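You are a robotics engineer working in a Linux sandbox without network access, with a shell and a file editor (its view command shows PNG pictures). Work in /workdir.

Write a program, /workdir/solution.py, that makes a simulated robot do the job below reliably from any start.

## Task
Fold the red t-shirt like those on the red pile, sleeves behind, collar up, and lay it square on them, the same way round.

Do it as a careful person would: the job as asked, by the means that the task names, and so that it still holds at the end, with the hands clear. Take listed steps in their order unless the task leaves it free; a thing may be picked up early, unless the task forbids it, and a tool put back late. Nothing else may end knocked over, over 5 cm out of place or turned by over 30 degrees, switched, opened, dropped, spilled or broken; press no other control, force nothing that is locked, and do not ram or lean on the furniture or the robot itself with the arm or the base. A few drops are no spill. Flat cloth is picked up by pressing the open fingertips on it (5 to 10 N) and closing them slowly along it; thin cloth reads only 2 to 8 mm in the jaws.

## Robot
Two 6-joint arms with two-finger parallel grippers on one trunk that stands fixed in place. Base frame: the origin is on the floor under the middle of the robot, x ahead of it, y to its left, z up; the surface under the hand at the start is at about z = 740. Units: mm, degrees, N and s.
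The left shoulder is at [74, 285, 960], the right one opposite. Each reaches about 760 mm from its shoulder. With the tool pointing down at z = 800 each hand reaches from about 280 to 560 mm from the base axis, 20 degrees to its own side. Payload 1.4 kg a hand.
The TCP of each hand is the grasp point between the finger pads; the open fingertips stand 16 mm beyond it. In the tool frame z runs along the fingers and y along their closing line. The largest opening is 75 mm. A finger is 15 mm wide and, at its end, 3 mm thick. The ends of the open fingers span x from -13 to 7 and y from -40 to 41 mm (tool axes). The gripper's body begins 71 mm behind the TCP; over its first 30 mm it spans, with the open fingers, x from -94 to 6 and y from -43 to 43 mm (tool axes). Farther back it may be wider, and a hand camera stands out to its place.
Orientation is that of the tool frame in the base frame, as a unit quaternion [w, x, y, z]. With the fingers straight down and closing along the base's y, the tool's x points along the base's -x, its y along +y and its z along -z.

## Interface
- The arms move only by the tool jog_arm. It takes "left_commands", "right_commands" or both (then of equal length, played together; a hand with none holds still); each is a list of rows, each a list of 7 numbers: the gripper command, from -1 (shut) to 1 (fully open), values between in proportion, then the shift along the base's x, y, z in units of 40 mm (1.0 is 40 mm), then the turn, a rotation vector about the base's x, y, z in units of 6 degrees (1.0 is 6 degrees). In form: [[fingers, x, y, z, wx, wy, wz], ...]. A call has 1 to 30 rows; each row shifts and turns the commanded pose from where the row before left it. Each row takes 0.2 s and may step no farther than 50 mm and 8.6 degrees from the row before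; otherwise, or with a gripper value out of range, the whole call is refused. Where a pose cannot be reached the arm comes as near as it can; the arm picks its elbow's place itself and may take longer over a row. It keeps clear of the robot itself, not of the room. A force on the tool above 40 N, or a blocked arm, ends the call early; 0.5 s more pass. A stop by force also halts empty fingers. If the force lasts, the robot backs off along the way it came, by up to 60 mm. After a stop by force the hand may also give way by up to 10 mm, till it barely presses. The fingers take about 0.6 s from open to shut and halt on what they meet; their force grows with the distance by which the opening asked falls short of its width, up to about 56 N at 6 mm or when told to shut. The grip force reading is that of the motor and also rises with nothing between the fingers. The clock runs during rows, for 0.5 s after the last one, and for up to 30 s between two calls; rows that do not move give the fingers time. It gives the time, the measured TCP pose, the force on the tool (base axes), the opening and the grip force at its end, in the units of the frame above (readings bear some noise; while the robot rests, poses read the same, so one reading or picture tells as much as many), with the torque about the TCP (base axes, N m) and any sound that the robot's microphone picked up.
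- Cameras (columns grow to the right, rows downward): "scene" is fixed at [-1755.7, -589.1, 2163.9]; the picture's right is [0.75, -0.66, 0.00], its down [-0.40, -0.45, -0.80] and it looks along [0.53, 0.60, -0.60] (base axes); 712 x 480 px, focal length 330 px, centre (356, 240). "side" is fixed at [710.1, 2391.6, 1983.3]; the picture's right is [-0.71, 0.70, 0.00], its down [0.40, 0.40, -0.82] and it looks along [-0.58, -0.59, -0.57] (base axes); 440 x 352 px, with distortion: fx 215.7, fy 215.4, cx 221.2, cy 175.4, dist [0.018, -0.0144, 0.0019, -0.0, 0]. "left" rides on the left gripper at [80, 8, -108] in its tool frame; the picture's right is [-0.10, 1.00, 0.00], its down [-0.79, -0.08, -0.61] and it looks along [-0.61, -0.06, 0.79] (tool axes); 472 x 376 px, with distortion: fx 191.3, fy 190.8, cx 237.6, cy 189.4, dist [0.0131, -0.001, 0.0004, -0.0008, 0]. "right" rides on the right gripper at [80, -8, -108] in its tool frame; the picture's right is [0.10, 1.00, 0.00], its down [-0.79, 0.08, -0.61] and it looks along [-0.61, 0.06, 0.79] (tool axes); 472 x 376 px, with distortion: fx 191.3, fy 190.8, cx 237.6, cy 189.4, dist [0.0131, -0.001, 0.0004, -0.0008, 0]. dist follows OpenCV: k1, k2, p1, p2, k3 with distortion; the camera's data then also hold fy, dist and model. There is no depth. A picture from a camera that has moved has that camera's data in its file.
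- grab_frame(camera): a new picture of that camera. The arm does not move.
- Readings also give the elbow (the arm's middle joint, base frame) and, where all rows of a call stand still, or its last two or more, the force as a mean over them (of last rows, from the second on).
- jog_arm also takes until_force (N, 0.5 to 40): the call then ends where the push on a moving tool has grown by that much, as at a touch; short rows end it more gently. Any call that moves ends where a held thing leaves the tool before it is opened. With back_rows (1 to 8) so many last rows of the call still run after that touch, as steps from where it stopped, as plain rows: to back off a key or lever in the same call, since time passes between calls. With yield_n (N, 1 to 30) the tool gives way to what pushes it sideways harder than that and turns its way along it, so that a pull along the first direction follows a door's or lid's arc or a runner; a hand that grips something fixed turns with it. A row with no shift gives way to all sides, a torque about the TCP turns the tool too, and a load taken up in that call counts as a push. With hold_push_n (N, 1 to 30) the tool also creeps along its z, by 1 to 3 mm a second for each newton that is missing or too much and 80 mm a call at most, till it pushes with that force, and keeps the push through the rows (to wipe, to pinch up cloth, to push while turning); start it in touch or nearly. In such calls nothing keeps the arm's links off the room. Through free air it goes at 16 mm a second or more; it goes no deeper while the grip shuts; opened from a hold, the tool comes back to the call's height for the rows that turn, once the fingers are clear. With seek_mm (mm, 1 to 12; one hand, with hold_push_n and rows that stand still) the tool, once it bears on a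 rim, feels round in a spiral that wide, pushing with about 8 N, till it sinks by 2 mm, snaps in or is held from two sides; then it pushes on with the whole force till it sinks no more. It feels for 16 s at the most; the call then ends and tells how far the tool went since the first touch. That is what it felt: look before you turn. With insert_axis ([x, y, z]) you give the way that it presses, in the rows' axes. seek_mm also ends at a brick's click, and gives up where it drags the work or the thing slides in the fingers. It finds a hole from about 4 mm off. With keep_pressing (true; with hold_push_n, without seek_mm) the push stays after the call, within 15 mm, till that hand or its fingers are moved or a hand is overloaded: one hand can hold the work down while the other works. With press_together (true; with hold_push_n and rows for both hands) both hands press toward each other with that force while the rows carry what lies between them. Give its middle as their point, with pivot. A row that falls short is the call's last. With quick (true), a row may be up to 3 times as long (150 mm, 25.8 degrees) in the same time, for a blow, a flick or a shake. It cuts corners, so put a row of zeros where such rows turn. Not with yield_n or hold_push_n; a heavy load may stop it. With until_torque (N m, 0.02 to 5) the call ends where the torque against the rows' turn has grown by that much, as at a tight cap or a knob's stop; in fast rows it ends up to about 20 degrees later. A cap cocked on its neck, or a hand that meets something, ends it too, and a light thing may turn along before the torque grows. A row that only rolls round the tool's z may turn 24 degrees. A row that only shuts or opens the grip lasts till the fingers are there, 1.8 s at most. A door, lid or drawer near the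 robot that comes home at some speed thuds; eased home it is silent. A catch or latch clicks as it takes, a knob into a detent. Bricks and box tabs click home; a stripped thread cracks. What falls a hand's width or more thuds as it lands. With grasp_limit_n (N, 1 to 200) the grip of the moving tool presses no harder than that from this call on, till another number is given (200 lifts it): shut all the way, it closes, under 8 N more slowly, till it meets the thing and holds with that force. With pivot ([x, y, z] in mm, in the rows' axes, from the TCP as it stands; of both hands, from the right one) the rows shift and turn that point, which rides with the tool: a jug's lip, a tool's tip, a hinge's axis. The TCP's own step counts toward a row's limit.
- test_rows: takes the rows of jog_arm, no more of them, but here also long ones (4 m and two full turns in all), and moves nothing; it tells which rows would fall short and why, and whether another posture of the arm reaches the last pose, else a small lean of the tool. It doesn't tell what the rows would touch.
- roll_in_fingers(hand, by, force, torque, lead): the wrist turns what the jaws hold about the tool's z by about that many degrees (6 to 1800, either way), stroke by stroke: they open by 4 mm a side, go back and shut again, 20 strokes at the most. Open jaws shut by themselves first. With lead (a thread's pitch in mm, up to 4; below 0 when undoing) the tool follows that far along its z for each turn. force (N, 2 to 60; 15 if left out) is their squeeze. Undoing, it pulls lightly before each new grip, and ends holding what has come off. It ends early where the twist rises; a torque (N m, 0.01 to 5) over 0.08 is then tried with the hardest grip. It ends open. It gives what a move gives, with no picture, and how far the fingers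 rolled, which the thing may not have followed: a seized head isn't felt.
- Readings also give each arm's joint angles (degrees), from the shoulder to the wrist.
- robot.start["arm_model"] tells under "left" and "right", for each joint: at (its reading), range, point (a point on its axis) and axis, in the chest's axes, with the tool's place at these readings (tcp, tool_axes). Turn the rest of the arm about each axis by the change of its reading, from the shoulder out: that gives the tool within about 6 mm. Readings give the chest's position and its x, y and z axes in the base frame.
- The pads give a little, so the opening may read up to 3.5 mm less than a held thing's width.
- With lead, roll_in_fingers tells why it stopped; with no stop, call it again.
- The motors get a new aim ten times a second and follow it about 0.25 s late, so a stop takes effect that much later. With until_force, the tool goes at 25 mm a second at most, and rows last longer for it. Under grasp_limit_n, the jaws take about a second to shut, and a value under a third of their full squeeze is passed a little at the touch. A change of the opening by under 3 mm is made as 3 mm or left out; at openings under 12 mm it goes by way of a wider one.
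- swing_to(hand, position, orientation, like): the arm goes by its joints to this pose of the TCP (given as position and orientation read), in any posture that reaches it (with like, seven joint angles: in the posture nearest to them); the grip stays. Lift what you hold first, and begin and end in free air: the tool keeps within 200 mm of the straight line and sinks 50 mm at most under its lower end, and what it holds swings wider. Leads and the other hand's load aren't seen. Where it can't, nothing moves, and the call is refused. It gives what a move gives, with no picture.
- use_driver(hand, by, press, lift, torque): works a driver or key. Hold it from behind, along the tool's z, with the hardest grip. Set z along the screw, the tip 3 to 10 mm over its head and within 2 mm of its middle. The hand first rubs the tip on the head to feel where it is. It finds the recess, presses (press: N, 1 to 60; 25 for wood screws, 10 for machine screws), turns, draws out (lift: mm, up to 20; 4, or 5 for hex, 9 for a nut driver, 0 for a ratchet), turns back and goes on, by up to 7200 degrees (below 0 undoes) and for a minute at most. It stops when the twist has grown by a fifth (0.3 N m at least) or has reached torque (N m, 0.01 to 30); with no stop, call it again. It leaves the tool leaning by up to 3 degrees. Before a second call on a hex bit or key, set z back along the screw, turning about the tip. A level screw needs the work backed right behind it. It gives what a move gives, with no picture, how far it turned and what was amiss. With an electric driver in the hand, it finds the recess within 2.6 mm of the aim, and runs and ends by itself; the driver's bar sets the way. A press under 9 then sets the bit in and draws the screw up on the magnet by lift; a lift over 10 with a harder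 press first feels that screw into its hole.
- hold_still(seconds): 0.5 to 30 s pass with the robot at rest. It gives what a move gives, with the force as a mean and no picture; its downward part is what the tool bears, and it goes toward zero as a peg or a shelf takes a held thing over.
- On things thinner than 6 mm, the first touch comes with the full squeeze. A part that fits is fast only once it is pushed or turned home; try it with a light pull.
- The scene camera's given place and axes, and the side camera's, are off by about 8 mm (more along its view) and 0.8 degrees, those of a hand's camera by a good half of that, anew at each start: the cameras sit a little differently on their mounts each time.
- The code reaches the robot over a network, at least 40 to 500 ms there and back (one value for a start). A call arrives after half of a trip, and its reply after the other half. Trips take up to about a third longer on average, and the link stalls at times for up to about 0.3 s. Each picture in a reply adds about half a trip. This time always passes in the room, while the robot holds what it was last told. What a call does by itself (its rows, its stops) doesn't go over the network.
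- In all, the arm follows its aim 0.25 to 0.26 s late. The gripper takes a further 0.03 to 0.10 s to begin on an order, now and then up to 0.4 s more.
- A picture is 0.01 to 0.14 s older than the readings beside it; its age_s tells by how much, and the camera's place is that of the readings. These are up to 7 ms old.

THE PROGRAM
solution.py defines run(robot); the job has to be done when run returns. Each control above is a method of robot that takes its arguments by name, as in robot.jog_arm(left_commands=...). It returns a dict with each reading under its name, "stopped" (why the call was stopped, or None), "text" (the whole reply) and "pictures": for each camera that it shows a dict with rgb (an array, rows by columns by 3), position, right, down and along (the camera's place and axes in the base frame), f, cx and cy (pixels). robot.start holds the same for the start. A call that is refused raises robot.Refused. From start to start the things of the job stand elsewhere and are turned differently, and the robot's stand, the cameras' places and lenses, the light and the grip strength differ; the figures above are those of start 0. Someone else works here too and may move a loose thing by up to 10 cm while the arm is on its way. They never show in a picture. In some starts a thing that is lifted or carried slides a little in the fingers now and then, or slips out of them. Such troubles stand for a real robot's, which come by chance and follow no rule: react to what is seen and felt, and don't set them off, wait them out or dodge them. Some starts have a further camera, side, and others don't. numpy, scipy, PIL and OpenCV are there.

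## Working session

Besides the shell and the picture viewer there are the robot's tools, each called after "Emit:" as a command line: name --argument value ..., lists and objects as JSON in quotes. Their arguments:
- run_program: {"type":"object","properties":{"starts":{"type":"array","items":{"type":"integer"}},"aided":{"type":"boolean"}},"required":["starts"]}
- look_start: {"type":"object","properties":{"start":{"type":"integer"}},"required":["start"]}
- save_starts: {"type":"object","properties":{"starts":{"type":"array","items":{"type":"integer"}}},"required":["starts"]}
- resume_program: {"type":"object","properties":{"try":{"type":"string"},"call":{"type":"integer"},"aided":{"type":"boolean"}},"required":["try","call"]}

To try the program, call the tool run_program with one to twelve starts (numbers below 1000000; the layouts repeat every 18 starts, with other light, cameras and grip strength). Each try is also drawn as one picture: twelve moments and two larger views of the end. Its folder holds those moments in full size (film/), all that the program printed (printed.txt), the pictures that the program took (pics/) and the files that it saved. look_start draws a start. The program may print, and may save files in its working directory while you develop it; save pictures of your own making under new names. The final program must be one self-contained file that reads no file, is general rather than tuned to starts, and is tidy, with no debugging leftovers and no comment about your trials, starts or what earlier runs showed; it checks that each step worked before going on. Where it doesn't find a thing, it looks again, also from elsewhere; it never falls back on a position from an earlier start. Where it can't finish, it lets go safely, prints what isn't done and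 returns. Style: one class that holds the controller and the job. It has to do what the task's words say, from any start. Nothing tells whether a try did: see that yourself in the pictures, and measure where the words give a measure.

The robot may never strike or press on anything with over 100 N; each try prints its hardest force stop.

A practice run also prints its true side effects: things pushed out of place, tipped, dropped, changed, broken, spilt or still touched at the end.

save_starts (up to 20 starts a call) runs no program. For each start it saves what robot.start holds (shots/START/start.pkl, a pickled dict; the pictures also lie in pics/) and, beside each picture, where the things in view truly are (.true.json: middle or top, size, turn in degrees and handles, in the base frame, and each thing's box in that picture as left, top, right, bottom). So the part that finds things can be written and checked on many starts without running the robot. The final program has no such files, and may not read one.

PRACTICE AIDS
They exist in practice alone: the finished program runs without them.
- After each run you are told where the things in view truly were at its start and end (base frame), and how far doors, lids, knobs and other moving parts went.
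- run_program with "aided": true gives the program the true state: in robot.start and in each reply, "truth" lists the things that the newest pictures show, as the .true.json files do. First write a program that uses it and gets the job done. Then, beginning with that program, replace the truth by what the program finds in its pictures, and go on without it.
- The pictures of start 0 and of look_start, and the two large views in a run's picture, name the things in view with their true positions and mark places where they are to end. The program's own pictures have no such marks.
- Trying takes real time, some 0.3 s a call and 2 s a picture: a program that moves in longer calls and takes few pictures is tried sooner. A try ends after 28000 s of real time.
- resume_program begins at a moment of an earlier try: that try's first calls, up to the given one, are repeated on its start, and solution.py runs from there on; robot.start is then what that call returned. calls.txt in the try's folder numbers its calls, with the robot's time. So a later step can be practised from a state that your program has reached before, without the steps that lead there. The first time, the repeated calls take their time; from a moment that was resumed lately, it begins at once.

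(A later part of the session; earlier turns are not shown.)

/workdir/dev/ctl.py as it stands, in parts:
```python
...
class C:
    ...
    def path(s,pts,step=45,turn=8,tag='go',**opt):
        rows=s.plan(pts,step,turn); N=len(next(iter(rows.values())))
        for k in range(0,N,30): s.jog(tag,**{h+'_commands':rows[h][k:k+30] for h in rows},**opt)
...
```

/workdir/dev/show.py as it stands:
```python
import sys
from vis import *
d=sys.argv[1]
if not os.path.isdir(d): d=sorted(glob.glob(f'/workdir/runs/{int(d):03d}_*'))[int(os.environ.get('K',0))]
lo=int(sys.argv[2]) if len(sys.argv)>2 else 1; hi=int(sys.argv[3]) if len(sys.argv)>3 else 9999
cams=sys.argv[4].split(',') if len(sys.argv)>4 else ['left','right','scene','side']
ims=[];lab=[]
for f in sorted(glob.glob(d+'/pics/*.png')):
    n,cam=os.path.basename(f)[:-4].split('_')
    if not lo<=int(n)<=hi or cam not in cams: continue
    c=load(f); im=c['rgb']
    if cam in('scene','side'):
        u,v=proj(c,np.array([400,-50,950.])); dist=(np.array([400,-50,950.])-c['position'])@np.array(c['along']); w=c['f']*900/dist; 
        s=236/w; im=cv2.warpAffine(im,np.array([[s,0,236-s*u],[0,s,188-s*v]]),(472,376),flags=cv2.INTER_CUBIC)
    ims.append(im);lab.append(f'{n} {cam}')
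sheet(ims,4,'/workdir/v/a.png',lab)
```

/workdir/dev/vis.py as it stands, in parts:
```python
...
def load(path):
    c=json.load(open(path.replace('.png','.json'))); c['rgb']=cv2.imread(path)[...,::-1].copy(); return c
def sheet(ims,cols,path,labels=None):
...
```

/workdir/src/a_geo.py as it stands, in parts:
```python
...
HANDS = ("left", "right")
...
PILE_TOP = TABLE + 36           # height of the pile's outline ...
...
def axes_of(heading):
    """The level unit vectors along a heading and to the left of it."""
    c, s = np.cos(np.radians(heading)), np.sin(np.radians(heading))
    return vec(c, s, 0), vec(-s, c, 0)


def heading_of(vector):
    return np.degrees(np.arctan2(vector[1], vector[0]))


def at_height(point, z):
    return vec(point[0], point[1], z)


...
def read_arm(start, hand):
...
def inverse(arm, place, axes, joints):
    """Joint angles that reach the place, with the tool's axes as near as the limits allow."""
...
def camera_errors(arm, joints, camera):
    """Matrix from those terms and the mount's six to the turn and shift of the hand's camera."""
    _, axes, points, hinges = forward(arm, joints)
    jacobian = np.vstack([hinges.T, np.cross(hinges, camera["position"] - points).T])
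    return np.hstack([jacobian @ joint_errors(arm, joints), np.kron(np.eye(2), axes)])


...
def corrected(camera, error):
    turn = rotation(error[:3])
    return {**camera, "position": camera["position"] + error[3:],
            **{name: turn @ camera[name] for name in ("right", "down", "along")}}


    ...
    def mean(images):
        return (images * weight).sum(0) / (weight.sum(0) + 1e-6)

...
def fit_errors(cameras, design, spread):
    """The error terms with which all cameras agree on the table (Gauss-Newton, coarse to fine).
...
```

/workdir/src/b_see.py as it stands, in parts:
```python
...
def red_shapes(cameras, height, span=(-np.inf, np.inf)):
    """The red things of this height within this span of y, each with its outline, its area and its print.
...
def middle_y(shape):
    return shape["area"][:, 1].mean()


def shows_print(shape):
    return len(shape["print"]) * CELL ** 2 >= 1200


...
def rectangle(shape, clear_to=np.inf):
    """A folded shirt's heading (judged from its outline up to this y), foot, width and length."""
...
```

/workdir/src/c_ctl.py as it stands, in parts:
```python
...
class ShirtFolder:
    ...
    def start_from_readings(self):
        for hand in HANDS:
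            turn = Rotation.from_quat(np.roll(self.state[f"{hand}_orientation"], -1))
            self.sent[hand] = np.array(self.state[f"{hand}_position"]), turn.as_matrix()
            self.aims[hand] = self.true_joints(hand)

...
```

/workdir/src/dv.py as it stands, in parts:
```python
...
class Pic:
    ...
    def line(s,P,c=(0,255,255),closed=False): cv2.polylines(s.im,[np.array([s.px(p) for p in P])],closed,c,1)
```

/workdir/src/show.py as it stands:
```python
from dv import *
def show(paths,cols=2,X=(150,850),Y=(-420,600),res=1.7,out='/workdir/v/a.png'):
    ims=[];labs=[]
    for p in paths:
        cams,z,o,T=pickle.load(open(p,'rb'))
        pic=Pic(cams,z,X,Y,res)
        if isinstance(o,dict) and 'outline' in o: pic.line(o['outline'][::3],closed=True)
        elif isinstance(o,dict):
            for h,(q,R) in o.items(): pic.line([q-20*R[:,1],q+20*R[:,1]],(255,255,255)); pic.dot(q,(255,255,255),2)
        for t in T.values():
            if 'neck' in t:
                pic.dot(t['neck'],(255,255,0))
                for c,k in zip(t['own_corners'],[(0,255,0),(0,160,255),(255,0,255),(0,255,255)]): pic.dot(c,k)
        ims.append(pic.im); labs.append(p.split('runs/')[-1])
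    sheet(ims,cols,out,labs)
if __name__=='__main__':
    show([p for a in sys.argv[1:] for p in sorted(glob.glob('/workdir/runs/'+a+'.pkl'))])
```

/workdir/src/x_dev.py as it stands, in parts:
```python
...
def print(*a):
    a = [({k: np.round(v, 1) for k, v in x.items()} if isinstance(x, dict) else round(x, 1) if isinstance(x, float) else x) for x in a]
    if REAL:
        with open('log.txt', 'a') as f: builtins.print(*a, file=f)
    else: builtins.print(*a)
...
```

Emit:
run_program --starts '[108,109,113,117]'

```text
start 108: the program ran to its end; ended at 412 s after 182 calls; force stops 1, the hardest at 40 N; side effects: none; picture: runs/038_start108/film.png
truly, at the start (base frame, mm): red t-shirt middle [386.0, -118.0, 756.0], its own corners (two of the hem, then the upper outer ends) [[383.0, 272.0, 743.0], [523.0, -69.0, 742.0], [523.0, -199.0, 741.0], [453.0, -269.0, 741.0]], the middle of its top edge [242.0, -311.0, 746.0], 33% lying open; folded red t-shirt middle [495.0, -555.0, 769.0], turned -88.0 degrees; folded red t-shirt middle [500.0, -550.0, 749.0], turned -90.0 degrees
truly, at the end (base frame, mm): red t-shirt middle [485.0, -563.0, 791.0], its own corners (two of the hem, then the upper outer ends) [[637.0, -546.0, 781.0], [608.0, -610.0, 781.0], [532.0, -527.0, 789.0], [552.0, -597.0, 780.0]], the middle of its top edge [660.0, -568.0, 781.0], 28% lying open; folded red t-shirt middle [497.0, -551.0, 769.0], turned -89.0 degrees; folded red t-shirt middle [498.0, -551.0, 749.0], turned -90.0 degrees

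start 109: the program ran to its end; ended at 294 s after 127 calls; force stops 0; side effects: none; picture: runs/038_start109/film.png
truly, at the start (base frame, mm): red t-shirt middle [389.0, 81.0, 756.0], its own corners (two of the hem, then the upper outer ends) [[336.0, 467.0, 743.0], [519.0, 147.0, 742.0], [535.0, 19.0, 741.0], [475.0, -60.0, 741.0]], the middle of its top edge [271.0, -129.0, 746.0], 32% lying open; folded red t-shirt middle [426.0, -353.0, 769.0], turned -98.0 degrees; folded red t-shirt middle [431.0, -353.0, 749.0], turned -100.0 degrees
truly, at the end (base frame, mm): red t-shirt middle [424.0, -342.0, 791.0], its own corners (two of the hem, then the upper outer ends) [[529.0, -358.0, 783.0], [523.0, -434.0, 793.0], [506.0, -318.0, 800.0], [484.0, -407.0, 780.0]], the middle of its top edge [610.0, -363.0, 781.0], 29% lying open; folded red t-shirt middle [437.0, -341.0, 769.0], turned -97.0 degrees; folded red t-shirt middle [440.0, -348.0, 749.0], turned -98.0 degrees

start 113: the program ran to its end; ended at 349 s after 186 calls; force stops 1, the hardest at 40 N; side effects: none; picture: runs/038_start113/film.png
truly, at the start (base frame, mm): red t-shirt middle [408.0, -116.0, 756.0], its own corners (two of the hem, then the upper outer ends) [[370.0, 272.0, 743.0], [540.0, -55.0, 742.0], [551.0, -184.0, 741.0], [488.0, -261.0, 741.0]], the middle of its top edge [281.0, -321.0, 746.0], 33% lying open; folded red t-shirt middle [413.0, -582.0, 769.0], turned -82.0 degrees; folded red t-shirt middle [416.0, -570.0, 749.0], turned -84.0 degrees
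truly, at the end (base frame, mm): red t-shirt middle [437.0, -576.0, 793.0], its own corners (two of the hem, then the upper outer ends) [[566.0, -568.0, 792.0], [542.0, -598.0, 801.0], [478.0, -527.0, 790.0], [533.0, -594.0, 780.0]], the middle of its top edge [577.0, -539.0, 787.0], 27% lying open; folded red t-shirt middle [439.0, -574.0, 769.0], turned -83.0 degrees; folded red t-shirt middle [436.0, -568.0, 749.0], turned -83.0 degrees
Not done: the shirt folded neatly on the pile (it sticks out over the pile).

start 117: the program ran to its end; ended at 371 s after 182 calls; force stops 0; side effects: none; picture: runs/038_start117/film.png
truly, at the start (base frame, mm): red t-shirt middle [493.0, -38.0, 756.0], its own corners (two of the hem, then the upper outer ends) [[562.0, 346.0, 743.0], [637.0, -15.0, 742.0], [613.0, -142.0, 741.0], [531.0, -199.0, 741.0]], the middle of its top edge [316.0, -201.0, 746.0], 32% lying open; folded red t-shirt middle [561.0, -520.0, 769.0], turned -91.0 degrees; folded red t-shirt middle [567.0, -519.0, 749.0], turned -94.0 degrees
truly, at the end (base frame, mm): red t-shirt middle [537.0, -508.0, 792.0], its own corners (two of the hem, then the upper outer ends) [[654.0, -506.0, 781.0], [656.0, -577.0, 788.0], [586.0, -470.0, 793.0], [615.0, -520.0, 792.0]], the middle of its top edge [686.0, -503.0, 781.0], 27% lying open; folded red t-shirt middle [561.0, -509.0, 769.0], turned -91.0 degrees; folded red t-shirt middle [565.0, -511.0, 749.0], turned -92.0 degrees
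```

```bash
cd /workdir/runs; for s in 108 109 113 117; do echo == $s; ls 038_start$s; ls 038_start$s/pics | tail -8; cat 038_start$s/printed.txt; done; grep -n -i -E "stop|force" 038_start108/calls.txt | head; sed -n 1,200p 038_start108/calls.txt | cut -c1-200 | head -30
```

```text
== 108
calls.txt
film
film.png
pics
printed.txt
solution.py
201_right.json
201_right.png
211_right.json
211_right.png
214_right.json
214_right.png
216_right.json
216_right.png
== 109
calls.txt
film
film.png
pics
printed.txt
solution.py
141_right.json
141_right.png
152_right.json
152_right.png
155_right.json
155_right.png
157_right.json
157_right.png
== 113
calls.txt
film
film.png
pics
printed.txt
solution.py
202_right.json
202_right.png
213_right.json
213_right.png
215_right.json
215_right.png
217_right.json
217_right.png
Not done: the shirt folded neatly on the pile (it sticks out over the pile).
== 117
calls.txt
film
film.png
pics
printed.txt
solution.py
197_right.json
197_right.png
208_right.json
208_right.png
210_right.json
210_right.png
212_right.json
212_right.png
1 2.1 s jog_arm
2 2.5 s grab_frame
3 3.1 s grab_frame
4 5.0 s jog_arm
5 5.5 s grab_frame
6 6.1 s grab_frame
7 8.6 s jog_arm
8 9.0 s grab_frame
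9 9.6 s grab_frame
10 13.5 s jog_arm
11 13.9 s grab_frame
12 14.5 s grab_frame
13 20.6 s jog_arm
14 21.0 s grab_frame
15 21.7 s grab_frame
16 25.7 s jog_arm
17 26.1 s grab_frame
18 26.8 s grab_frame
19 46.8 s jog_arm
20 47.3 s grab_frame
21 47.9 s grab_frame
22 50.2 s jog_arm
23 53.4 s jog_arm
24 59.5 s jog_arm
25 60.7 s jog_arm
26 61.9 s jog_arm
27 63.1 s jog_arm
28 68.0 s jog_arm
29 76.3 s jog_arm
30 77.7 s jog_arm
```

View /workdir/runs/038_start113/film.png

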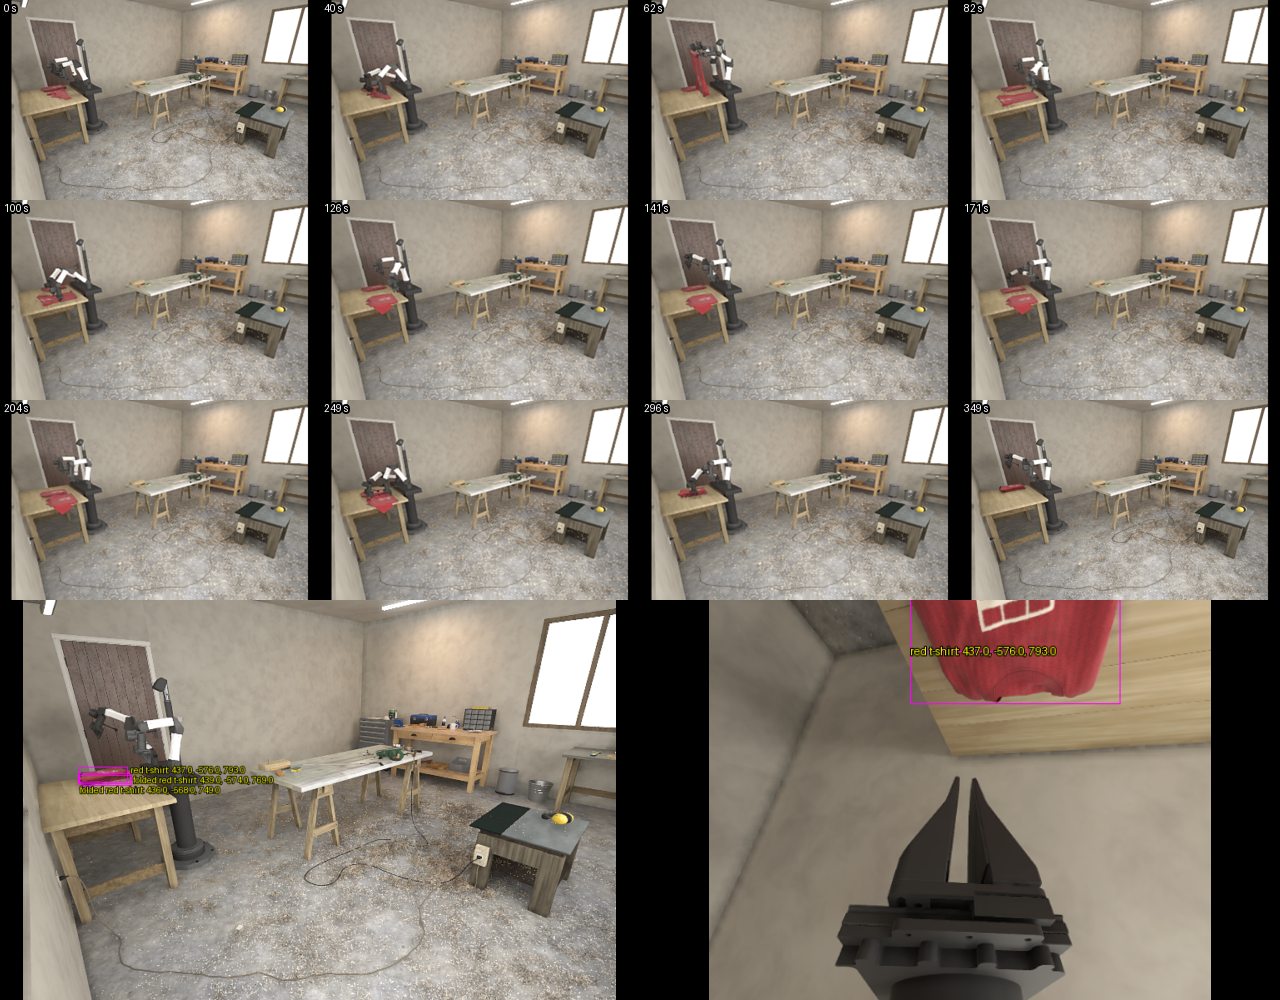

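```bash
cd /workdir/runs; for s in 108 113; do echo == $s; awk '{printf "%s:%s%s ", $1,$2,substr($4,1,1)}' 038_start$s/calls.txt; echo; ls 038_start$s/pics/*.png | xargs -n1 basename | tr '\n' ' '; echo; ls 038_start$s/film; done; cat 038_start113/pics/217_right.json; cat /workdir/src/dv.py
```

```text
== 108
1:2.1j 2:2.5g 3:3.1g 4:5.0j 5:5.5g 6:6.1g 7:8.6j 8:9.0g 9:9.6g 10:13.5j 11:13.9g 12:14.5g 13:20.6j 14:21.0g 15:21.7g 16:25.7j 17:26.1g 18:26.8g 19:46.8j 20:47.3g 21:47.9g 22:50.2j 23:53.4j 24:59.5j 25:60.7j 26:61.9j 27:63.1j 28:68.0j 29:76.3j 30:77.7j 31:80.7j 32:82.8j 33:86.5j 34:87.0g 35:88.9j 36:89.3g 37:91.5j 38:91.9g 39:97.7j 40:98.1g 41:98.8g 42:101.4j 43:110.8j 44:115.5j 45:116.7j 46:118.0j 47:119.2j 48:120.4j 49:121.6j 50:122.8j 51:133.3j 52:135.6j 53:138.6j 54:142.2j 55:146.0j 56:146.4g 57:148.8j 58:149.2g 59:151.4j 60:151.8g 61:155.0j 62:157.5j 63:157.9g 64:159.7j 65:160.2g 66:162.4j 67:162.8g 68:170.4j 69:171.8j 70:173.2j 71:174.6j 72:176.0j 73:177.6j 74:179.6j 75:180.7j 76:184.6j 77:185.0g 78:187.2j 79:187.6g 80:189.8j 81:190.3g 82:196.9j 83:198.4j 84:199.9j 85:201.3j 86:202.7j 87:204.3j 88:205.8j 89:207.9j 90:209.0j 91:212.9j 92:213.4g 93:215.8j 94:216.2g 95:218.4j 96:218.9g 97:225.3j 98:226.8j 99:228.2j 100:229.7j 101:231.3j 102:233.0j 103:235.1j 104:236.2j 105:239.9j 106:240.4g 107:242.8j 108:243.2g 109:245.6j 110:246.0g 111:249.4j 112:250.6j 113:251.0g 114:253.4j 115:253.8g 116:256.1j 117:256.5g 118:259.9j 119:263.6j 120:264.0g 121:264.6g 122:266.7j 123:277.3j 124:279.5j 125:282.0j 126:283.7j 127:292.1j 128:297.9j 129:299.3j 130:307.9j 131:311.9j 132:318.9j 133:322.0j 134:325.9j 135:328.4j 136:328.9g 137:331.2j 138:331.7g 139:333.9j 140:334.4g 141:340.4j 142:341.9j 143:343.2j 144:344.6j 145:346.1j 146:347.6j 147:349.7j 148:350.8j 149:354.3j 150:354.7g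 151:357.1j 152:357.6g 153:359.8j 154:360.2g 155:366.1j 156:367.5j 157:369.0j 158:370.3j 159:371.6j 160:373.2j 161:375.3j 162:376.6j 163:380.1j 164:380.5g 165:382.9j 166:383.4g 167:385.5j 168:386.0g 169:391.8j 170:393.2j 171:394.6j 172:395.9j 173:397.3j 174:398.8j 175:400.9j 176:402.1j 177:405.8j 178:406.3g 179:408.1j 180:408.5g 181:410.7j 182:411.1g 
000_left.png 000_right.png 000_scene.png 000_side.png 002_left.png 003_right.png 006_left.png 007_right.png 009_left.png 010_right.png 013_left.png 014_right.png 017_left.png 018_right.png 021_left.png 022_right.png 025_left.png 026_right.png 044_left.png 047_left.png 049_left.png 052_left.png 053_right.png 072_left.png 074_left.png 077_left.png 080_right.png 083_right.png 085_right.png 097_right.png 099_right.png 102_right.png 115_right.png 117_right.png 119_right.png 131_right.png 133_right.png 135_right.png 138_left.png 141_left.png 143_left.png 146_left.png 147_right.png 166_right.png 168_right.png 170_right.png 181_right.png 183_right.png 185_right.png 196_right.png 198_right.png 201_right.png 211_right.png 214_right.png 216_right.png 
00_0s.png
01_21s.png
02_53s.png
03_83s.png
04_111s.png
05_142s.png
06_170s.png
07_200s.png
08_240s.png
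09_308s.png
10_366s.png
11_412s.png
== 113
1:2.1j 2:2.2g 3:2.3g 4:3.8j 5:3.9g 6:4.0g 7:6.0j 8:6.1g 9:6.3g 10:9.8j 11:9.8g 12:10.0g 13:15.6j 14:15.7g 15:15.8g 16:19.3j 17:19.4g 18:19.5g 19:40.3j 20:40.4g 21:40.5g 22:42.3j 23:50.0j 24:52.2j 25:57.3j 26:58.2j 27:59.0j 28:59.9j 29:60.7j 30:61.6j 31:62.4j 32:63.3j 33:67.9j 34:76.1j 35:77.1j 36:79.7j 37:81.5j 38:84.9j 39:85.0g 40:86.5j 41:86.5g 42:88.2j 43:88.2g 44:93.3j 45:93.4g 46:93.5g 47:95.6j 48:99.7j 49:103.8j 50:104.7j 51:105.6j 52:106.5j 53:107.3j 54:108.2j 55:118.7j 56:120.5j 57:123.1j 58:126.5j 59:129.3j 60:129.4g 61:131.4j 62:131.4g 63:133.2j 64:133.2g 65:136.1j 66:138.3j 67:138.4g 68:139.5j 69:139.6g 70:141.3j 71:141.4g 72:148.0j 73:149.1j 74:150.2j 75:151.2j 76:152.4j 77:153.9j 78:155.2j 79:156.9j 80:157.7j 81:161.2j 82:161.3g 83:162.8j 84:163.0g 85:164.7j 86:164.8g 87:171.0j 88:172.2j 89:173.2j 90:174.2j 91:175.5j 92:176.7j 93:178.4j 94:179.2j 95:182.5j 96:182.6g 97:184.5j 98:184.6g 99:186.3j 100:186.4g 101:192.4j 102:193.5j 103:194.7j 104:195.8j 105:197.0j 106:198.4j 107:200.1j 108:200.9j 109:204.2j 110:204.3g 111:206.2j 112:206.3g 113:208.2j 114:208.3g 115:211.5j 116:212.3j 117:212.4g 118:214.3j 119:214.4g 120:216.1j 121:216.2g 122:219.7j 123:222.9j 124:223.0g 125:223.1g 126:224.7j 127:235.2j 128:237.1j 129:239.3j 130:240.7j 131:249.2j 132:254.5j 133:255.4j 134:264.0j 135:267.6j 136:274.1j 137:276.9j 138:280.4j 139:282.7j 140:282.8g 141:284.7j 142:284.8g 143:286.5j 144:286.6g 145:292.2j 146:293.5j 147:294.6j 148:295.7j 149:296.7j 150:297.9j 151:299.6j 152:300.4j 153:303.7j 154:303.8g 155:305.7j 156:305.7g 157:307.4j 158:307.5g 159:312.9j 160:313.9j 161:315.0j 162:316.0j 163:317.2j 164:318.5j 165:320.1j 166:320.9j 167:324.5j 168:324.5g 169:326.2j 170:326.3g 171:328.1j 172:328.1g 173:334.0j 174:335.0j 175:336.3j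 176:337.3j 177:338.5j 178:340.0j 179:341.6j 180:342.4j 181:345.7j 182:345.8g 183:346.8j 184:346.9g 185:348.9j 186:349.0g 
000_left.png 000_right.png 000_scene.png 000_side.png 002_left.png 003_right.png 005_left.png 006_right.png 009_left.png 010_right.png 012_left.png 013_right.png 016_left.png 017_right.png 019_left.png 020_right.png 023_left.png 024_right.png 048_left.png 050_left.png 053_left.png 056_left.png 057_right.png 075_left.png 077_left.png 080_left.png 083_right.png 085_right.png 088_right.png 101_right.png 103_right.png 105_right.png 117_right.png 119_right.png 121_right.png 133_right.png 135_right.png 137_right.png 140_left.png 142_left.png 145_left.png 148_left.png 149_right.png 168_right.png 170_right.png 172_right.png 183_right.png 185_right.png 187_right.png 198_right.png 200_right.png 202_right.png 213_right.png 215_right.png 217_right.png 
00_0s.png
01_40s.png
02_62s.png
03_82s.png
04_100s.png
05_126s.png
06_141s.png
07_171s.png
08_204s.png
09_249s.png
10_296s.png
11_349s.png
{"position": [277.0, -562.5, 1158.3], "right": [0.2474, 0.9675, -0.0517], "down": [0.3572, -0.0415, 0.9332], "along": [0.9006, -0.2494, -0.3559], "f": 191.3, "cx": 237.6, "cy": 189.4, "fy": 190.8, "dist": [0.0131, -0.001, 0.0004, -0.0008, 0], "model": "radial", "age_s": 0.038}import pickle,time,sys,glob,json,os
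for f in ('a_geo.py','b_see.py'): exec(open('/workdir/src/'+f).read())
np.set_printoptions(precision=1,suppress=True,linewidth=160)
sys.path.append('/workdir/dev')
from vis import sheet
class Pic:
    def __init__(s,cams,z,X=(150,800),Y=(-400,560),res=1.5):
        s.X,s.Y,s.res=X,Y,res
        P=np.dstack(np.broadcast_arrays(np.arange(X[1],X[0],-res)[:,None],np.arange(Y[1],Y[0],-res)[None],float(z)))
        acc=0;W=0
        for c in cams:
            o=sample(c,np.dstack([c['rgb'].astype('f4'),np.ones(c['rgb'].shape[:2],'f4')]),P); r=P-c['position']
            dark=(o[...,:3].max(2)<130)&(o[...,0]<o[...,1]*1.4+4); dark=cv2.dilate(dark.astype('u1'),np.ones((5,5)))
            w=((-r[...,2]*1e5/np.linalg.norm(r,axis=2)**3)**6*(o[...,3]>.99)*np.where(dark,1e-6,1))[...,None]; acc=acc+w*o[...,:3]; W=W+w
        s.im=np.clip(acc/(W+1e-30),0,255).astype('u1')
        for x in range(100,1000,100):
            for y in range(-900,900,100): s.dot((x,y),(0,0,255),1 if y else 2)
        for x in range(100,1000,100): s.text((x,Y[1]),x)
        for y in range(-900,900,100): s.text((X[0]+3,y+15),y)
    def px(s,p): return (int(round((s.Y[1]-p[1])/s.res)),int(round((s.X[1]-p[0])/s.res)))
    def dot(s,p,c=(0,255,0),r=3): cv2.circle(s.im,s.px(p),r,c,-1)
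    def text(s,p,t,c=(0,0,255)): cv2.putText(s.im,str(t),s.px(p),0,.35,c)
    def line(s,P,c=(0,255,255),closed=False): cv2.polylines(s.im,[np.array([s.px(p) for p in P])],closed,c,1)
```

```bash
cd /workdir/src; cat > fin.py <<'EOF'
# sheet of the survey after laying and of the last survey, for final-build runs
import sys,glob,cv2,numpy as np,os,re
rows=[]
for r in [d for a in sys.argv[1:] for d in sorted(glob.glob(f'/workdir/runs/{a}*'))]:
    P=sorted(glob.glob(r+'/pics/*_[lr]*.png')); hands=[p[-8:-4] for p in P]
    last_left=max(i for i,h in enumerate(hands) if h=='left')
    S=P[last_left+2:last_left+5]+P[-3:]
    ims=[cv2.imread(p)[:280] for p in S]
    cv2.putText(ims[0],os.path.basename(r),(5,20),0,.6,(0,255,255),2)
    rows.append(np.hstack([ims[i] for i in (0,1,2,4)]))
cv2.imwrite('/workdir/v/a.png',np.vstack(rows))
EOF
python3 fin.py 038
```

```text
(no output)
```

View /workdir/v/a.png

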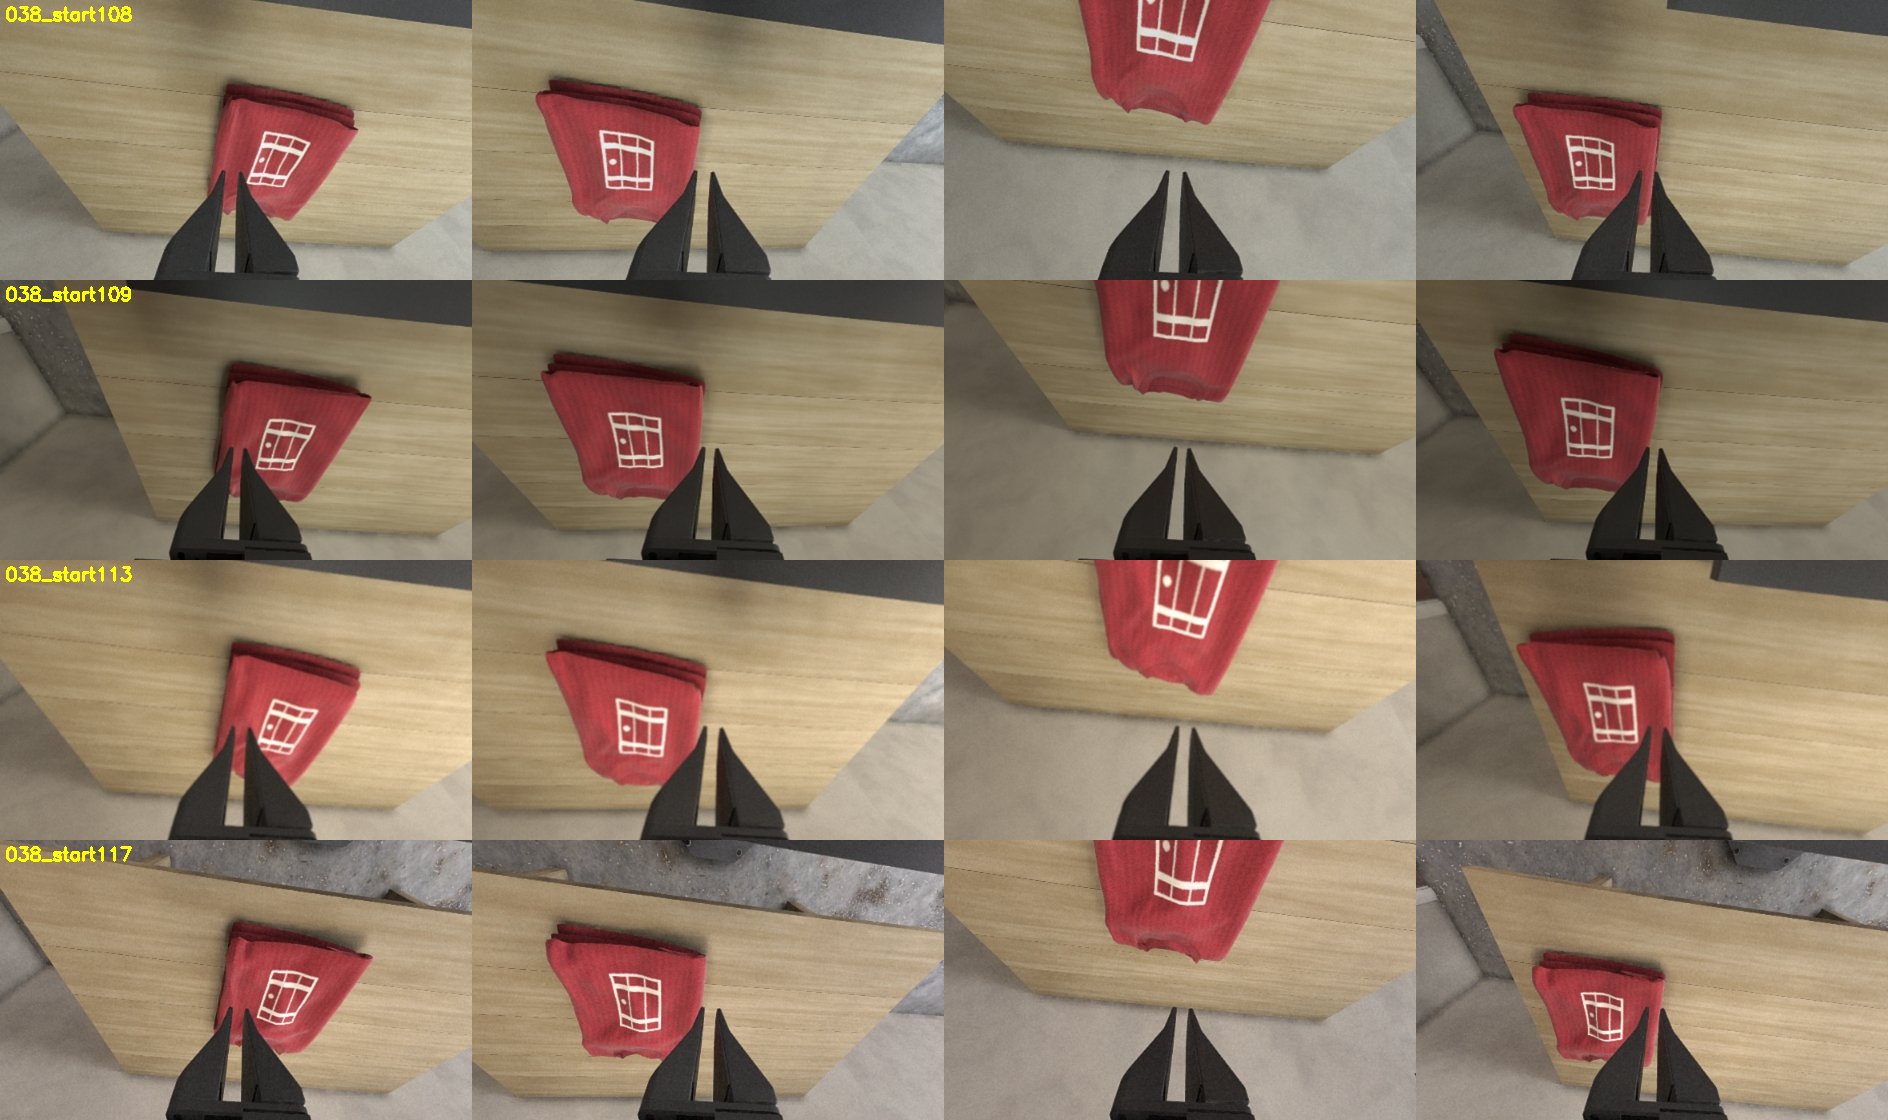

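```bash
cd /workdir/src; cat ev.py; cat st.py; cat prof.py; cat rep.sh; cat ../runs/038_start113/pics/002_left.json; echo; cat ../runs/038_start113/pics/000_left.json; echo; python3 -c "
import pickle
for n in (0,1,5,9):
    s=pickle.load(open(f'/workdir/shots/{n}/start.pkl','rb')); print(s['chest position'],s['chest axes']); print(s['arm_model']['left'])
"
```

```text
from zoom import *
from last import after
def one(r):
    p=after(r,'laid'); cams,z,o,T=pickle.load(open(p,'rb'))
    st=pickle.load(open(r+'/state_laid.pkl','rb')); pl=st['pile']
    pic=Pic(cams,797,(220,700),(-400,20),1.0)
    al,le=axes_of(pl['heading'])
    pic.line([pl['foot']+a*al+b*le for a,b in ((0,-143),(372,-143),(372,143),(0,143))],(255,255,255),True)
    t=T.get(('f',True))
    if t:
        al,le=axes_of(t['yaw']+90); pic.line([t['centre']+a*al+b*le for a,b in ((-186,-143),(186,-143),(186,143),(-186,143))],(0,255,0),True)
        s=T[('r',False)]; pic.dot(s['neck'],(255,255,0))
        for c in s['corners']: pic.dot(c,(0,255,0),2)
    ce=at_height(o['area'].mean(0),z)
    return np.vstack([pic.im,persp(cams[0],ce,420,fov=480)[60:380],persp(cams[1],ce,420,fov=480)[60:380]])
runs=[r for a in sys.argv[1:] for r in sorted(glob.glob(f'/workdir/runs/{a}*')) if os.path.exists(r+'/state_laid.pkl')]
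sheet([one(r) for r in runs],min(4,len(runs)),'/workdir/v/a.png',[r[14:] for r in runs])
from show import *
from last import after
runs=[r for a in sys.argv[1:] for r in sorted(glob.glob(f'/workdir/runs/{a}*'))]
show([after(r,t) for t in ('spread','pushed') for r in runs],len(runs),(150,780),(-260,580),1.9 if len(runs)>2 else 1.1,'/workdir/v/a.png')
from dv import *
from last import after
def profile(o,pl):
    ax=np.array(axes_of(pl['heading']))[:,:2].T; u,v=((o['outline']-pl['foot'][:2])@ax).T
    L=[v[(abs(u-a)<8)&(v>0)].max() if ((abs(u-a)<8)&(v>0)).any() else 0 for a in (25,80,140,200,260,300)]
    R=[v[(abs(u-a)<8)&(v<0)].min() if ((abs(u-a)<8)&(v<0)).any() else 0 for a in (25,80,140,200,260,300)]
    F=[u[abs(v-a)<12].max() for a in (115,70,0,-70,-115)]
    pr=(o['print']-pl['foot'][:2])@ax
    return np.r_[L,R,F,pr.mean(0),max(L)-min(R)]
fmt=lambda r:' '.join(f'{x:4.0f}'+(' |' if i in(5,11,16) else '') for i,x in enumerate(r))
if __name__=='__main__':
  for a in sys.argv[1:]:
    A=[];P=[]
    for r in sorted(glob.glob(f'/workdir/runs/{a}*')):
        if not os.path.exists(r+'/state_laid.pkl'): continue
        pl=pickle.load(open(r+'/state_laid.pkl','rb'))['pile']
        cams,z,o,T=pickle.load(open(after(r,'laid'),'rb'))
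        o=min(red_shapes(cams,800),key=lambda s:abs(s['area'][:,1].mean()+200))
        A.append(profile(o,pl)); P.append(profile(pl['shape'],pl)); print(r[14:],fmt(A[-1]))
    print('mean       ',fmt(np.mean(A,0))); print('pile       ',fmt(np.median(P,0)))
for d in /workdir/runs/$1*; do echo == ${d##*/}; grep -h "MISH\|Error\|Not done" $d/log.txt; grep -h "halved" $d/log.txt | tail -1 | cut -c1-175; sed -n '/saved pushed/,/saved laid/p' $d/log.txt | grep "axis\|^#" | sed -n '1p;3p;4p' | cut -c1-120; grep -B1 "== hang" $d/log.txt | tail -2 | head -1; grep -h "LAY" $d/log.txt; grep -h "^   REL" $d/log.txt | sed -n '1p;$p'; done
{"position": [182.4, 288.0, 1149.7], "right": [0.0883, 0.9958, 0.0213], "down": [0.6298, -0.0724, 0.7733], "along": [0.7717, -0.0549, -0.6336], "f": 191.3, "cx": 237.6, "cy": 189.4, "fy": 190.8, "dist": [0.0131, -0.001, 0.0004, -0.0008, 0], "model": "radial", "age_s": 0.045}
{"position": [193.8, 35.3, 1071.3], "right": [0.1021, 0.9948, 0.002], "down": [0.7832, -0.0817, 0.6163], "along": [0.6133, -0.0613, -0.7874], "f": 191.3, "cx": 237.6, "cy": 189.4, "fy": 190.8, "dist": [0.0131, -0.001, 0.0004, -0.0008, 0], "model": "radial", "age_s": 0.053}
[-0.0, 0.0, 960.0] [[1.0, -0.0004, 0.0], [0.0004, 1.0, 0.0], [0.0, 0.0, 1.0]]
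{'at': [46.72, 22.18, 0.0, 81.31, 76.2, 90.31, 46.55], 'range': [[-148.0, 173.0], [-88.0, 118.0], [0.0, 0.0], [2.0, 175.0], [-88.0, 88.0], [2.0, 178.0], [-118.0, 118.0]], 'point': [[60.0, 300.0, -40.9], [73.7, 285.4, 0.0], [73.7, 285.4, 0.0], [142.0, 212.8, 244.5], [314.9, 29.2, 245.6], [342.3, 0.2, 171.8], [315.5, 28.9, 136.3]], 'axis': [[0.0, 0.0, -1.0], [0.728, 0.6855, 0.0], [0.0, 0.0, 0.0], [0.728, 0.6855, 0.0], [0.728, 0.6855, 0.0], [0.6855, -0.728, 0.0052], [-0.0076, 0.0001, 1.0]], 'slides': [False, False, False, False, False, False, False], 'tcp': [272.5, 29.1, 5.0], 'tool_axes': [[-1.0, 0.0029, -0.0076], [0.0029, 1.0, 0.0], [0.0076, -0.0001, -1.0]]}
[0.1, -0.0, 960.1] [[1.0, -0.0004, 0.0], [0.0004, 1.0, 0.0], [0.0, 0.0, 1.0]]
{'at': [13.56, 9.94, 0.0, 97.62, 72.77, 90.02, 13.47], 'range': [[-148.0, 173.0], [-88.0, 118.0], [0.0, 0.0], [2.0, 175.0], [-88.0, 88.0], [2.0, 178.0], [-118.0, 118.0]], 'point': [[60.0, 300.0, -40.9], [79.4, 295.3, 0.0], [79.4, 295.3, 0.0], [123.7, 284.6, 260.0], [368.4, 225.6, 243.3], [406.4, 216.5, 169.1], [367.8, 225.8, 134.0]], 'axis': [[0.0, 0.0, -1.0], [0.2344, 0.9721, 0.0], [0.0, 0.0, 0.0], [0.2344, 0.9721, 0.0], [0.2344, 0.9721, 0.0], [0.9721, -0.2344, -0.0057], [0.0055, -0.0018, 1.0]], 'slides': [False, False, False, False, False, False, False], 'tcp': [323.1, 226.1, 3.3], 'tool_axes': [[-1.0, 0.0015, 0.0055], [0.0015, 1.0, 0.0017], [-0.0055, 0.0018, -1.0]]}
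[0.1, 0.0, 960.0] [[1.0, -0.0004, 0.0], [0.0004, 1.0, 0.0], [0.0, 0.0, 1.0]]
{'at': [47.24, 23.26, 0.0, 79.96, 76.79, 90.24, 46.99], 'range': [[-148.0, 173.0], [-88.0, 118.0], [0.0, 0.0], [2.0, 175.0], [-88.0, 88.0], [2.0, 178.0], [-118.0, 118.0]], 'point': [[60.0, 300.0, -40.9], [73.6, 285.3, 0.0], [73.6, 285.3, 0.0], [144.3, 208.8, 242.6], [315.6, 23.6, 244.9], [342.4, -5.4, 170.9], [315.7, 23.7, 135.6]], 'axis': [[0.0, 0.0, -1.0], [0.7343, 0.6789, 0.0], [0.0, 0.0, 0.0], [0.7343, 0.6789, 0.0], [0.7343, 0.6789, 0.0], [0.6789, -0.7343, -0.0001], [-0.0031, -0.0029, 1.0]], 'slides': [False, False, False, False, False, False, False], 'tcp': [272.1, 24.3, 4.5], 'tool_axes': [[-1.0, 0.0045, -0.0031], [0.0045, 1.0, 0.003], [0.0031, 0.0029, -1.0]]}
[0.2, 0.2, 960.0] [[1.0, -0.0004, 0.0], [0.0004, 1.0, 0.0], [0.0, 0.0, 1.0]]
{'at': [43.12, 15.02, 0.0, 90.98, 73.77, 89.65, 42.97], 'range': [[-148.0, 173.0], [-88.0, 118.0], [0.0, 0.0], [2.0, 175.0], [-88.0, 88.0], [2.0, 178.0], [-118.0, 118.0]], 'point': [[60.0, 300.0, -40.9], [74.6, 286.3, 0.0], [74.6, 286.3, 0.0], [124.5, 239.5, 255.0], [308.5, 67.3, 245.1], [337.6, 40.1, 171.3], [308.7, 66.8, 135.8]], 'axis': [[0.0, 0.0, -1.0], [0.6835, 0.73, 0.0], [0.0, 0.0, 0.0], [0.6835, 0.73, 0.0], [0.6835, 0.73, 0.0], [0.7299, -0.6835, 0.0039], [0.0014, 0.0072, 1.0]], 'slides': [False, False, False, False, False, False, False], 'tcp': [264.5, 66.0, 4.9], 'tool_axes': [[-1.0, 0.0026, 0.0013], [0.0026, 1.0, -0.0072], [-0.0014, -0.0072, -1.0]]}
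```

```bash
cd /workdir/src; mkdir -p /tmp/meas; cat > meas.py <<'EOF'
# recalibrates from a final-build try's pictures and gives its surveys
from dv import *
from multiprocessing import Pool
ST=pickle.load(open('/workdir/shots/0/start.pkl','rb')); ARMS={h:read_arm(ST,h) for h in HANDS}
def frame(c): return np.array([c['right'],c['down'],c['along']],float).T
MOUNT={}
for h in HANDS:
    c=ST['pictures'][h]; R=Rotation.from_quat(np.roll(ST[h+'_orientation'],-1)).as_matrix()
    MOUNT[h]=R.T@(np.array(c['position'])-ST[h+'_position']),R.T@frame(c)
def load(p):
    h=p[:-4].split('_')[-1]; c=json.load(open(p[:-4]+'.json')); c={k:np.array(v) if isinstance(v,list) else v for k,v in c.items()}
    c['rgb']=cv2.imread(p)[...,::-1].copy()
    R=Rotation.from_matrix(frame(c)@MOUNT[h][1].T).as_matrix(); t=c['position']-R@MOUNT[h][0]
    q=np.radians([-heading_of(t-ARMS[h]['points'][0]),20,90,50,90,0])
    for _ in range(3): q=inverse(ARMS[h],t,R,q)
    return h,c,camera_errors(ARMS[h],q,c)
def cams_of(r):
    f='/tmp/meas/'+os.path.basename(r)+'.pkl'
    if os.path.exists(f): return pickle.load(open(f,'rb'))
    D=[load(p) for p in sorted(glob.glob(r+'/pics/*_[lr]*t.png')) if '/000_' not in p]; N=12
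    design=np.zeros((N,6,48+6*N))
    for n,(h,c,E) in enumerate(D[:N]):
        o=24*HANDS.index(h); design[n,:,o:o+24]=E; design[n,:,48+6*n:54+6*n]=np.eye(6)
    spread=np.r_[np.tile(np.r_[np.radians([1.2,.7,.7,1.5,1.2,2,.01,.05,.1,.5,.5,.5,.01,.1,.1,.4,.4,.4,.3,.3,.3]),[2.5]*3],2),np.tile(np.r_[np.radians([.15]*3),[1]*3],N)]
    th=fit_errors([x[1] for x in D[:N]],design,spread)
    out=[(h,corrected(c,E@th[24*HANDS.index(h):][:24])) for h,c,E in D],th[:48]
    pickle.dump(out,open(f,'wb')); return out
def surveys(r):
    """list of (hand, three cameras), hovers left out"""
    C=cams_of(r)[0][12:]; S=[]; i=0
    while i+2<len(C):
        if C[i][0]==C[i+1][0]==C[i+2][0] and all(c['position'][2]>1080 for _,c in C[i:i+3]): S.append((C[i][0],[c for _,c in C[i:i+3]])); i+=3
        else: i+=1
    return S
def stages(r):
    S=surveys(r); last=max(i for i,s in enumerate(S) if s[0]=='left')
    return dict(spread=S[0][1],T1=S[1][1],home=S[2][1],pile=S[last-1][1],halved=S[last][1],laid=S[last+1][1],end=S[-1][1])
def pile_of(cams,top=PILE_TOP,y=-180):
    sh=min(red_shapes(cams,top,(-np.inf,y+200)),key=lambda s:abs(middle_y(s)-y))
    p={**rectangle(sh,y+90),'shape':sh}
    if top==PILE_TOP and shows_print(sh):
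        le=axes_of(p['heading'])[1]; p['foot']+=(at_height(sh['print'].mean(0),0)-p['foot'])@le*le
    return p
def profile(o,pl):
    ax=np.array(axes_of(pl['heading']))[:,:2].T; u,v=((o['outline']-pl['foot'][:2])@ax).T
    L=[v[(abs(u-a)<8)&(v>0)].max() if ((abs(u-a)<8)&(v>0)).any() else 0 for a in (25,80,140,200,260,300)]
    R=[v[(abs(u-a)<8)&(v<0)].min() if ((abs(u-a)<8)&(v<0)).any() else 0 for a in (25,80,140,200,260,300)]
    F=[u[abs(v-a)<12].max() for a in (115,70,0,-70,-115)]
    pr=(o['print']-pl['foot'][:2])@ax
    return np.r_[L,R,F,pr.mean(0),max(L)-min(R)]
fmt=lambda r:' '.join(f'{x:4.0f}'+(' |' if i in(5,11,16) else '') for i,x in enumerate(r))
def one(r):
    s=stages(r); pl=pile_of(s['pile']); o=min(red_shapes(s['laid'],800),key=lambda s:abs(middle_y(s)+200))
    al,le=axes_of(pl['heading']); y=pl['foot'][1]-15
    pic=Pic(s['laid'],797,(220,700),(y-210,y+210),1.0); pic.line(pl['shape']['outline'][pl['shape']['outline'][:,1]<y+170][::5],(255,255,255),True)
    ims=[Pic(s['spread'],744,(150,940),(-160,540),700/420).im,Pic(s['halved'],748,(200,720),(-60,560),620/420).im,pic.im]
    return np.vstack(ims),f"{os.path.basename(r)} {fmt(profile(o,pl))}\n{'pile':>12} {fmt(profile(pl['shape'],pl))} {pl['foot'][:2]} {pl['heading']:.1f}"
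if __name__=='__main__':
    runs=[r for a in sys.argv[1:] for r in sorted(glob.glob(f'/workdir/runs/{a}*'))]
    out=Pool(4).map(one,runs); print('\n'.join(t for _,t in out))
    w=min(i.shape[1] for i,_ in out); sheet([i for i,_ in out],min(4,len(runs)),'/workdir/v/a.png',[r[14:] for r in runs])
EOF
python3 meas.py 038
```

```text
038_start108  132  132  131  131  127  123 | -131 -136 -136 -137 -144 -142 |  339  341  324  340  322 |  127   -3  277
        pile  214  219  224  230  136  136 | -134 -132 -132 -134 -134 -134 |  326  339  332  339  328 |  113    0  364 [ 298.1 -192.2] -5.1
038_start109  131  135  137  138  140  139 | -134 -132 -131 -127 -133 -130 |  340  343  336  345  330 |  139    7  274
        pile  210  213  218  222  226  138 | -134 -132 -134 -133 -134 -133 |  326  338  332  341  329 |  114   -0  360 [ 283.9 -188.7] -4.1
038_start113  132  130  131  132  132  130 | -134 -133 -134 -128 -128 -126 |  376  373  351  342  317 |  151   13  266
        pile  212  217  223  229  135  134 | -134 -134 -135 -135 -136 -136 |  330  344  335  344  331 |  119   -0  365 [ 293.6 -189.3] -5.8
038_start117  138  140  141  144  143  139 | -133 -132 -130 -126 -131 -124 |  313  328  306  315  313 |  116    9  278
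        pile  215  220  226  231  137  137 | -134 -133 -133 -134 -134 -133 |  322  336  328  339  323 |  110   -0  365 [ 312.2 -192.8] -5.3
```

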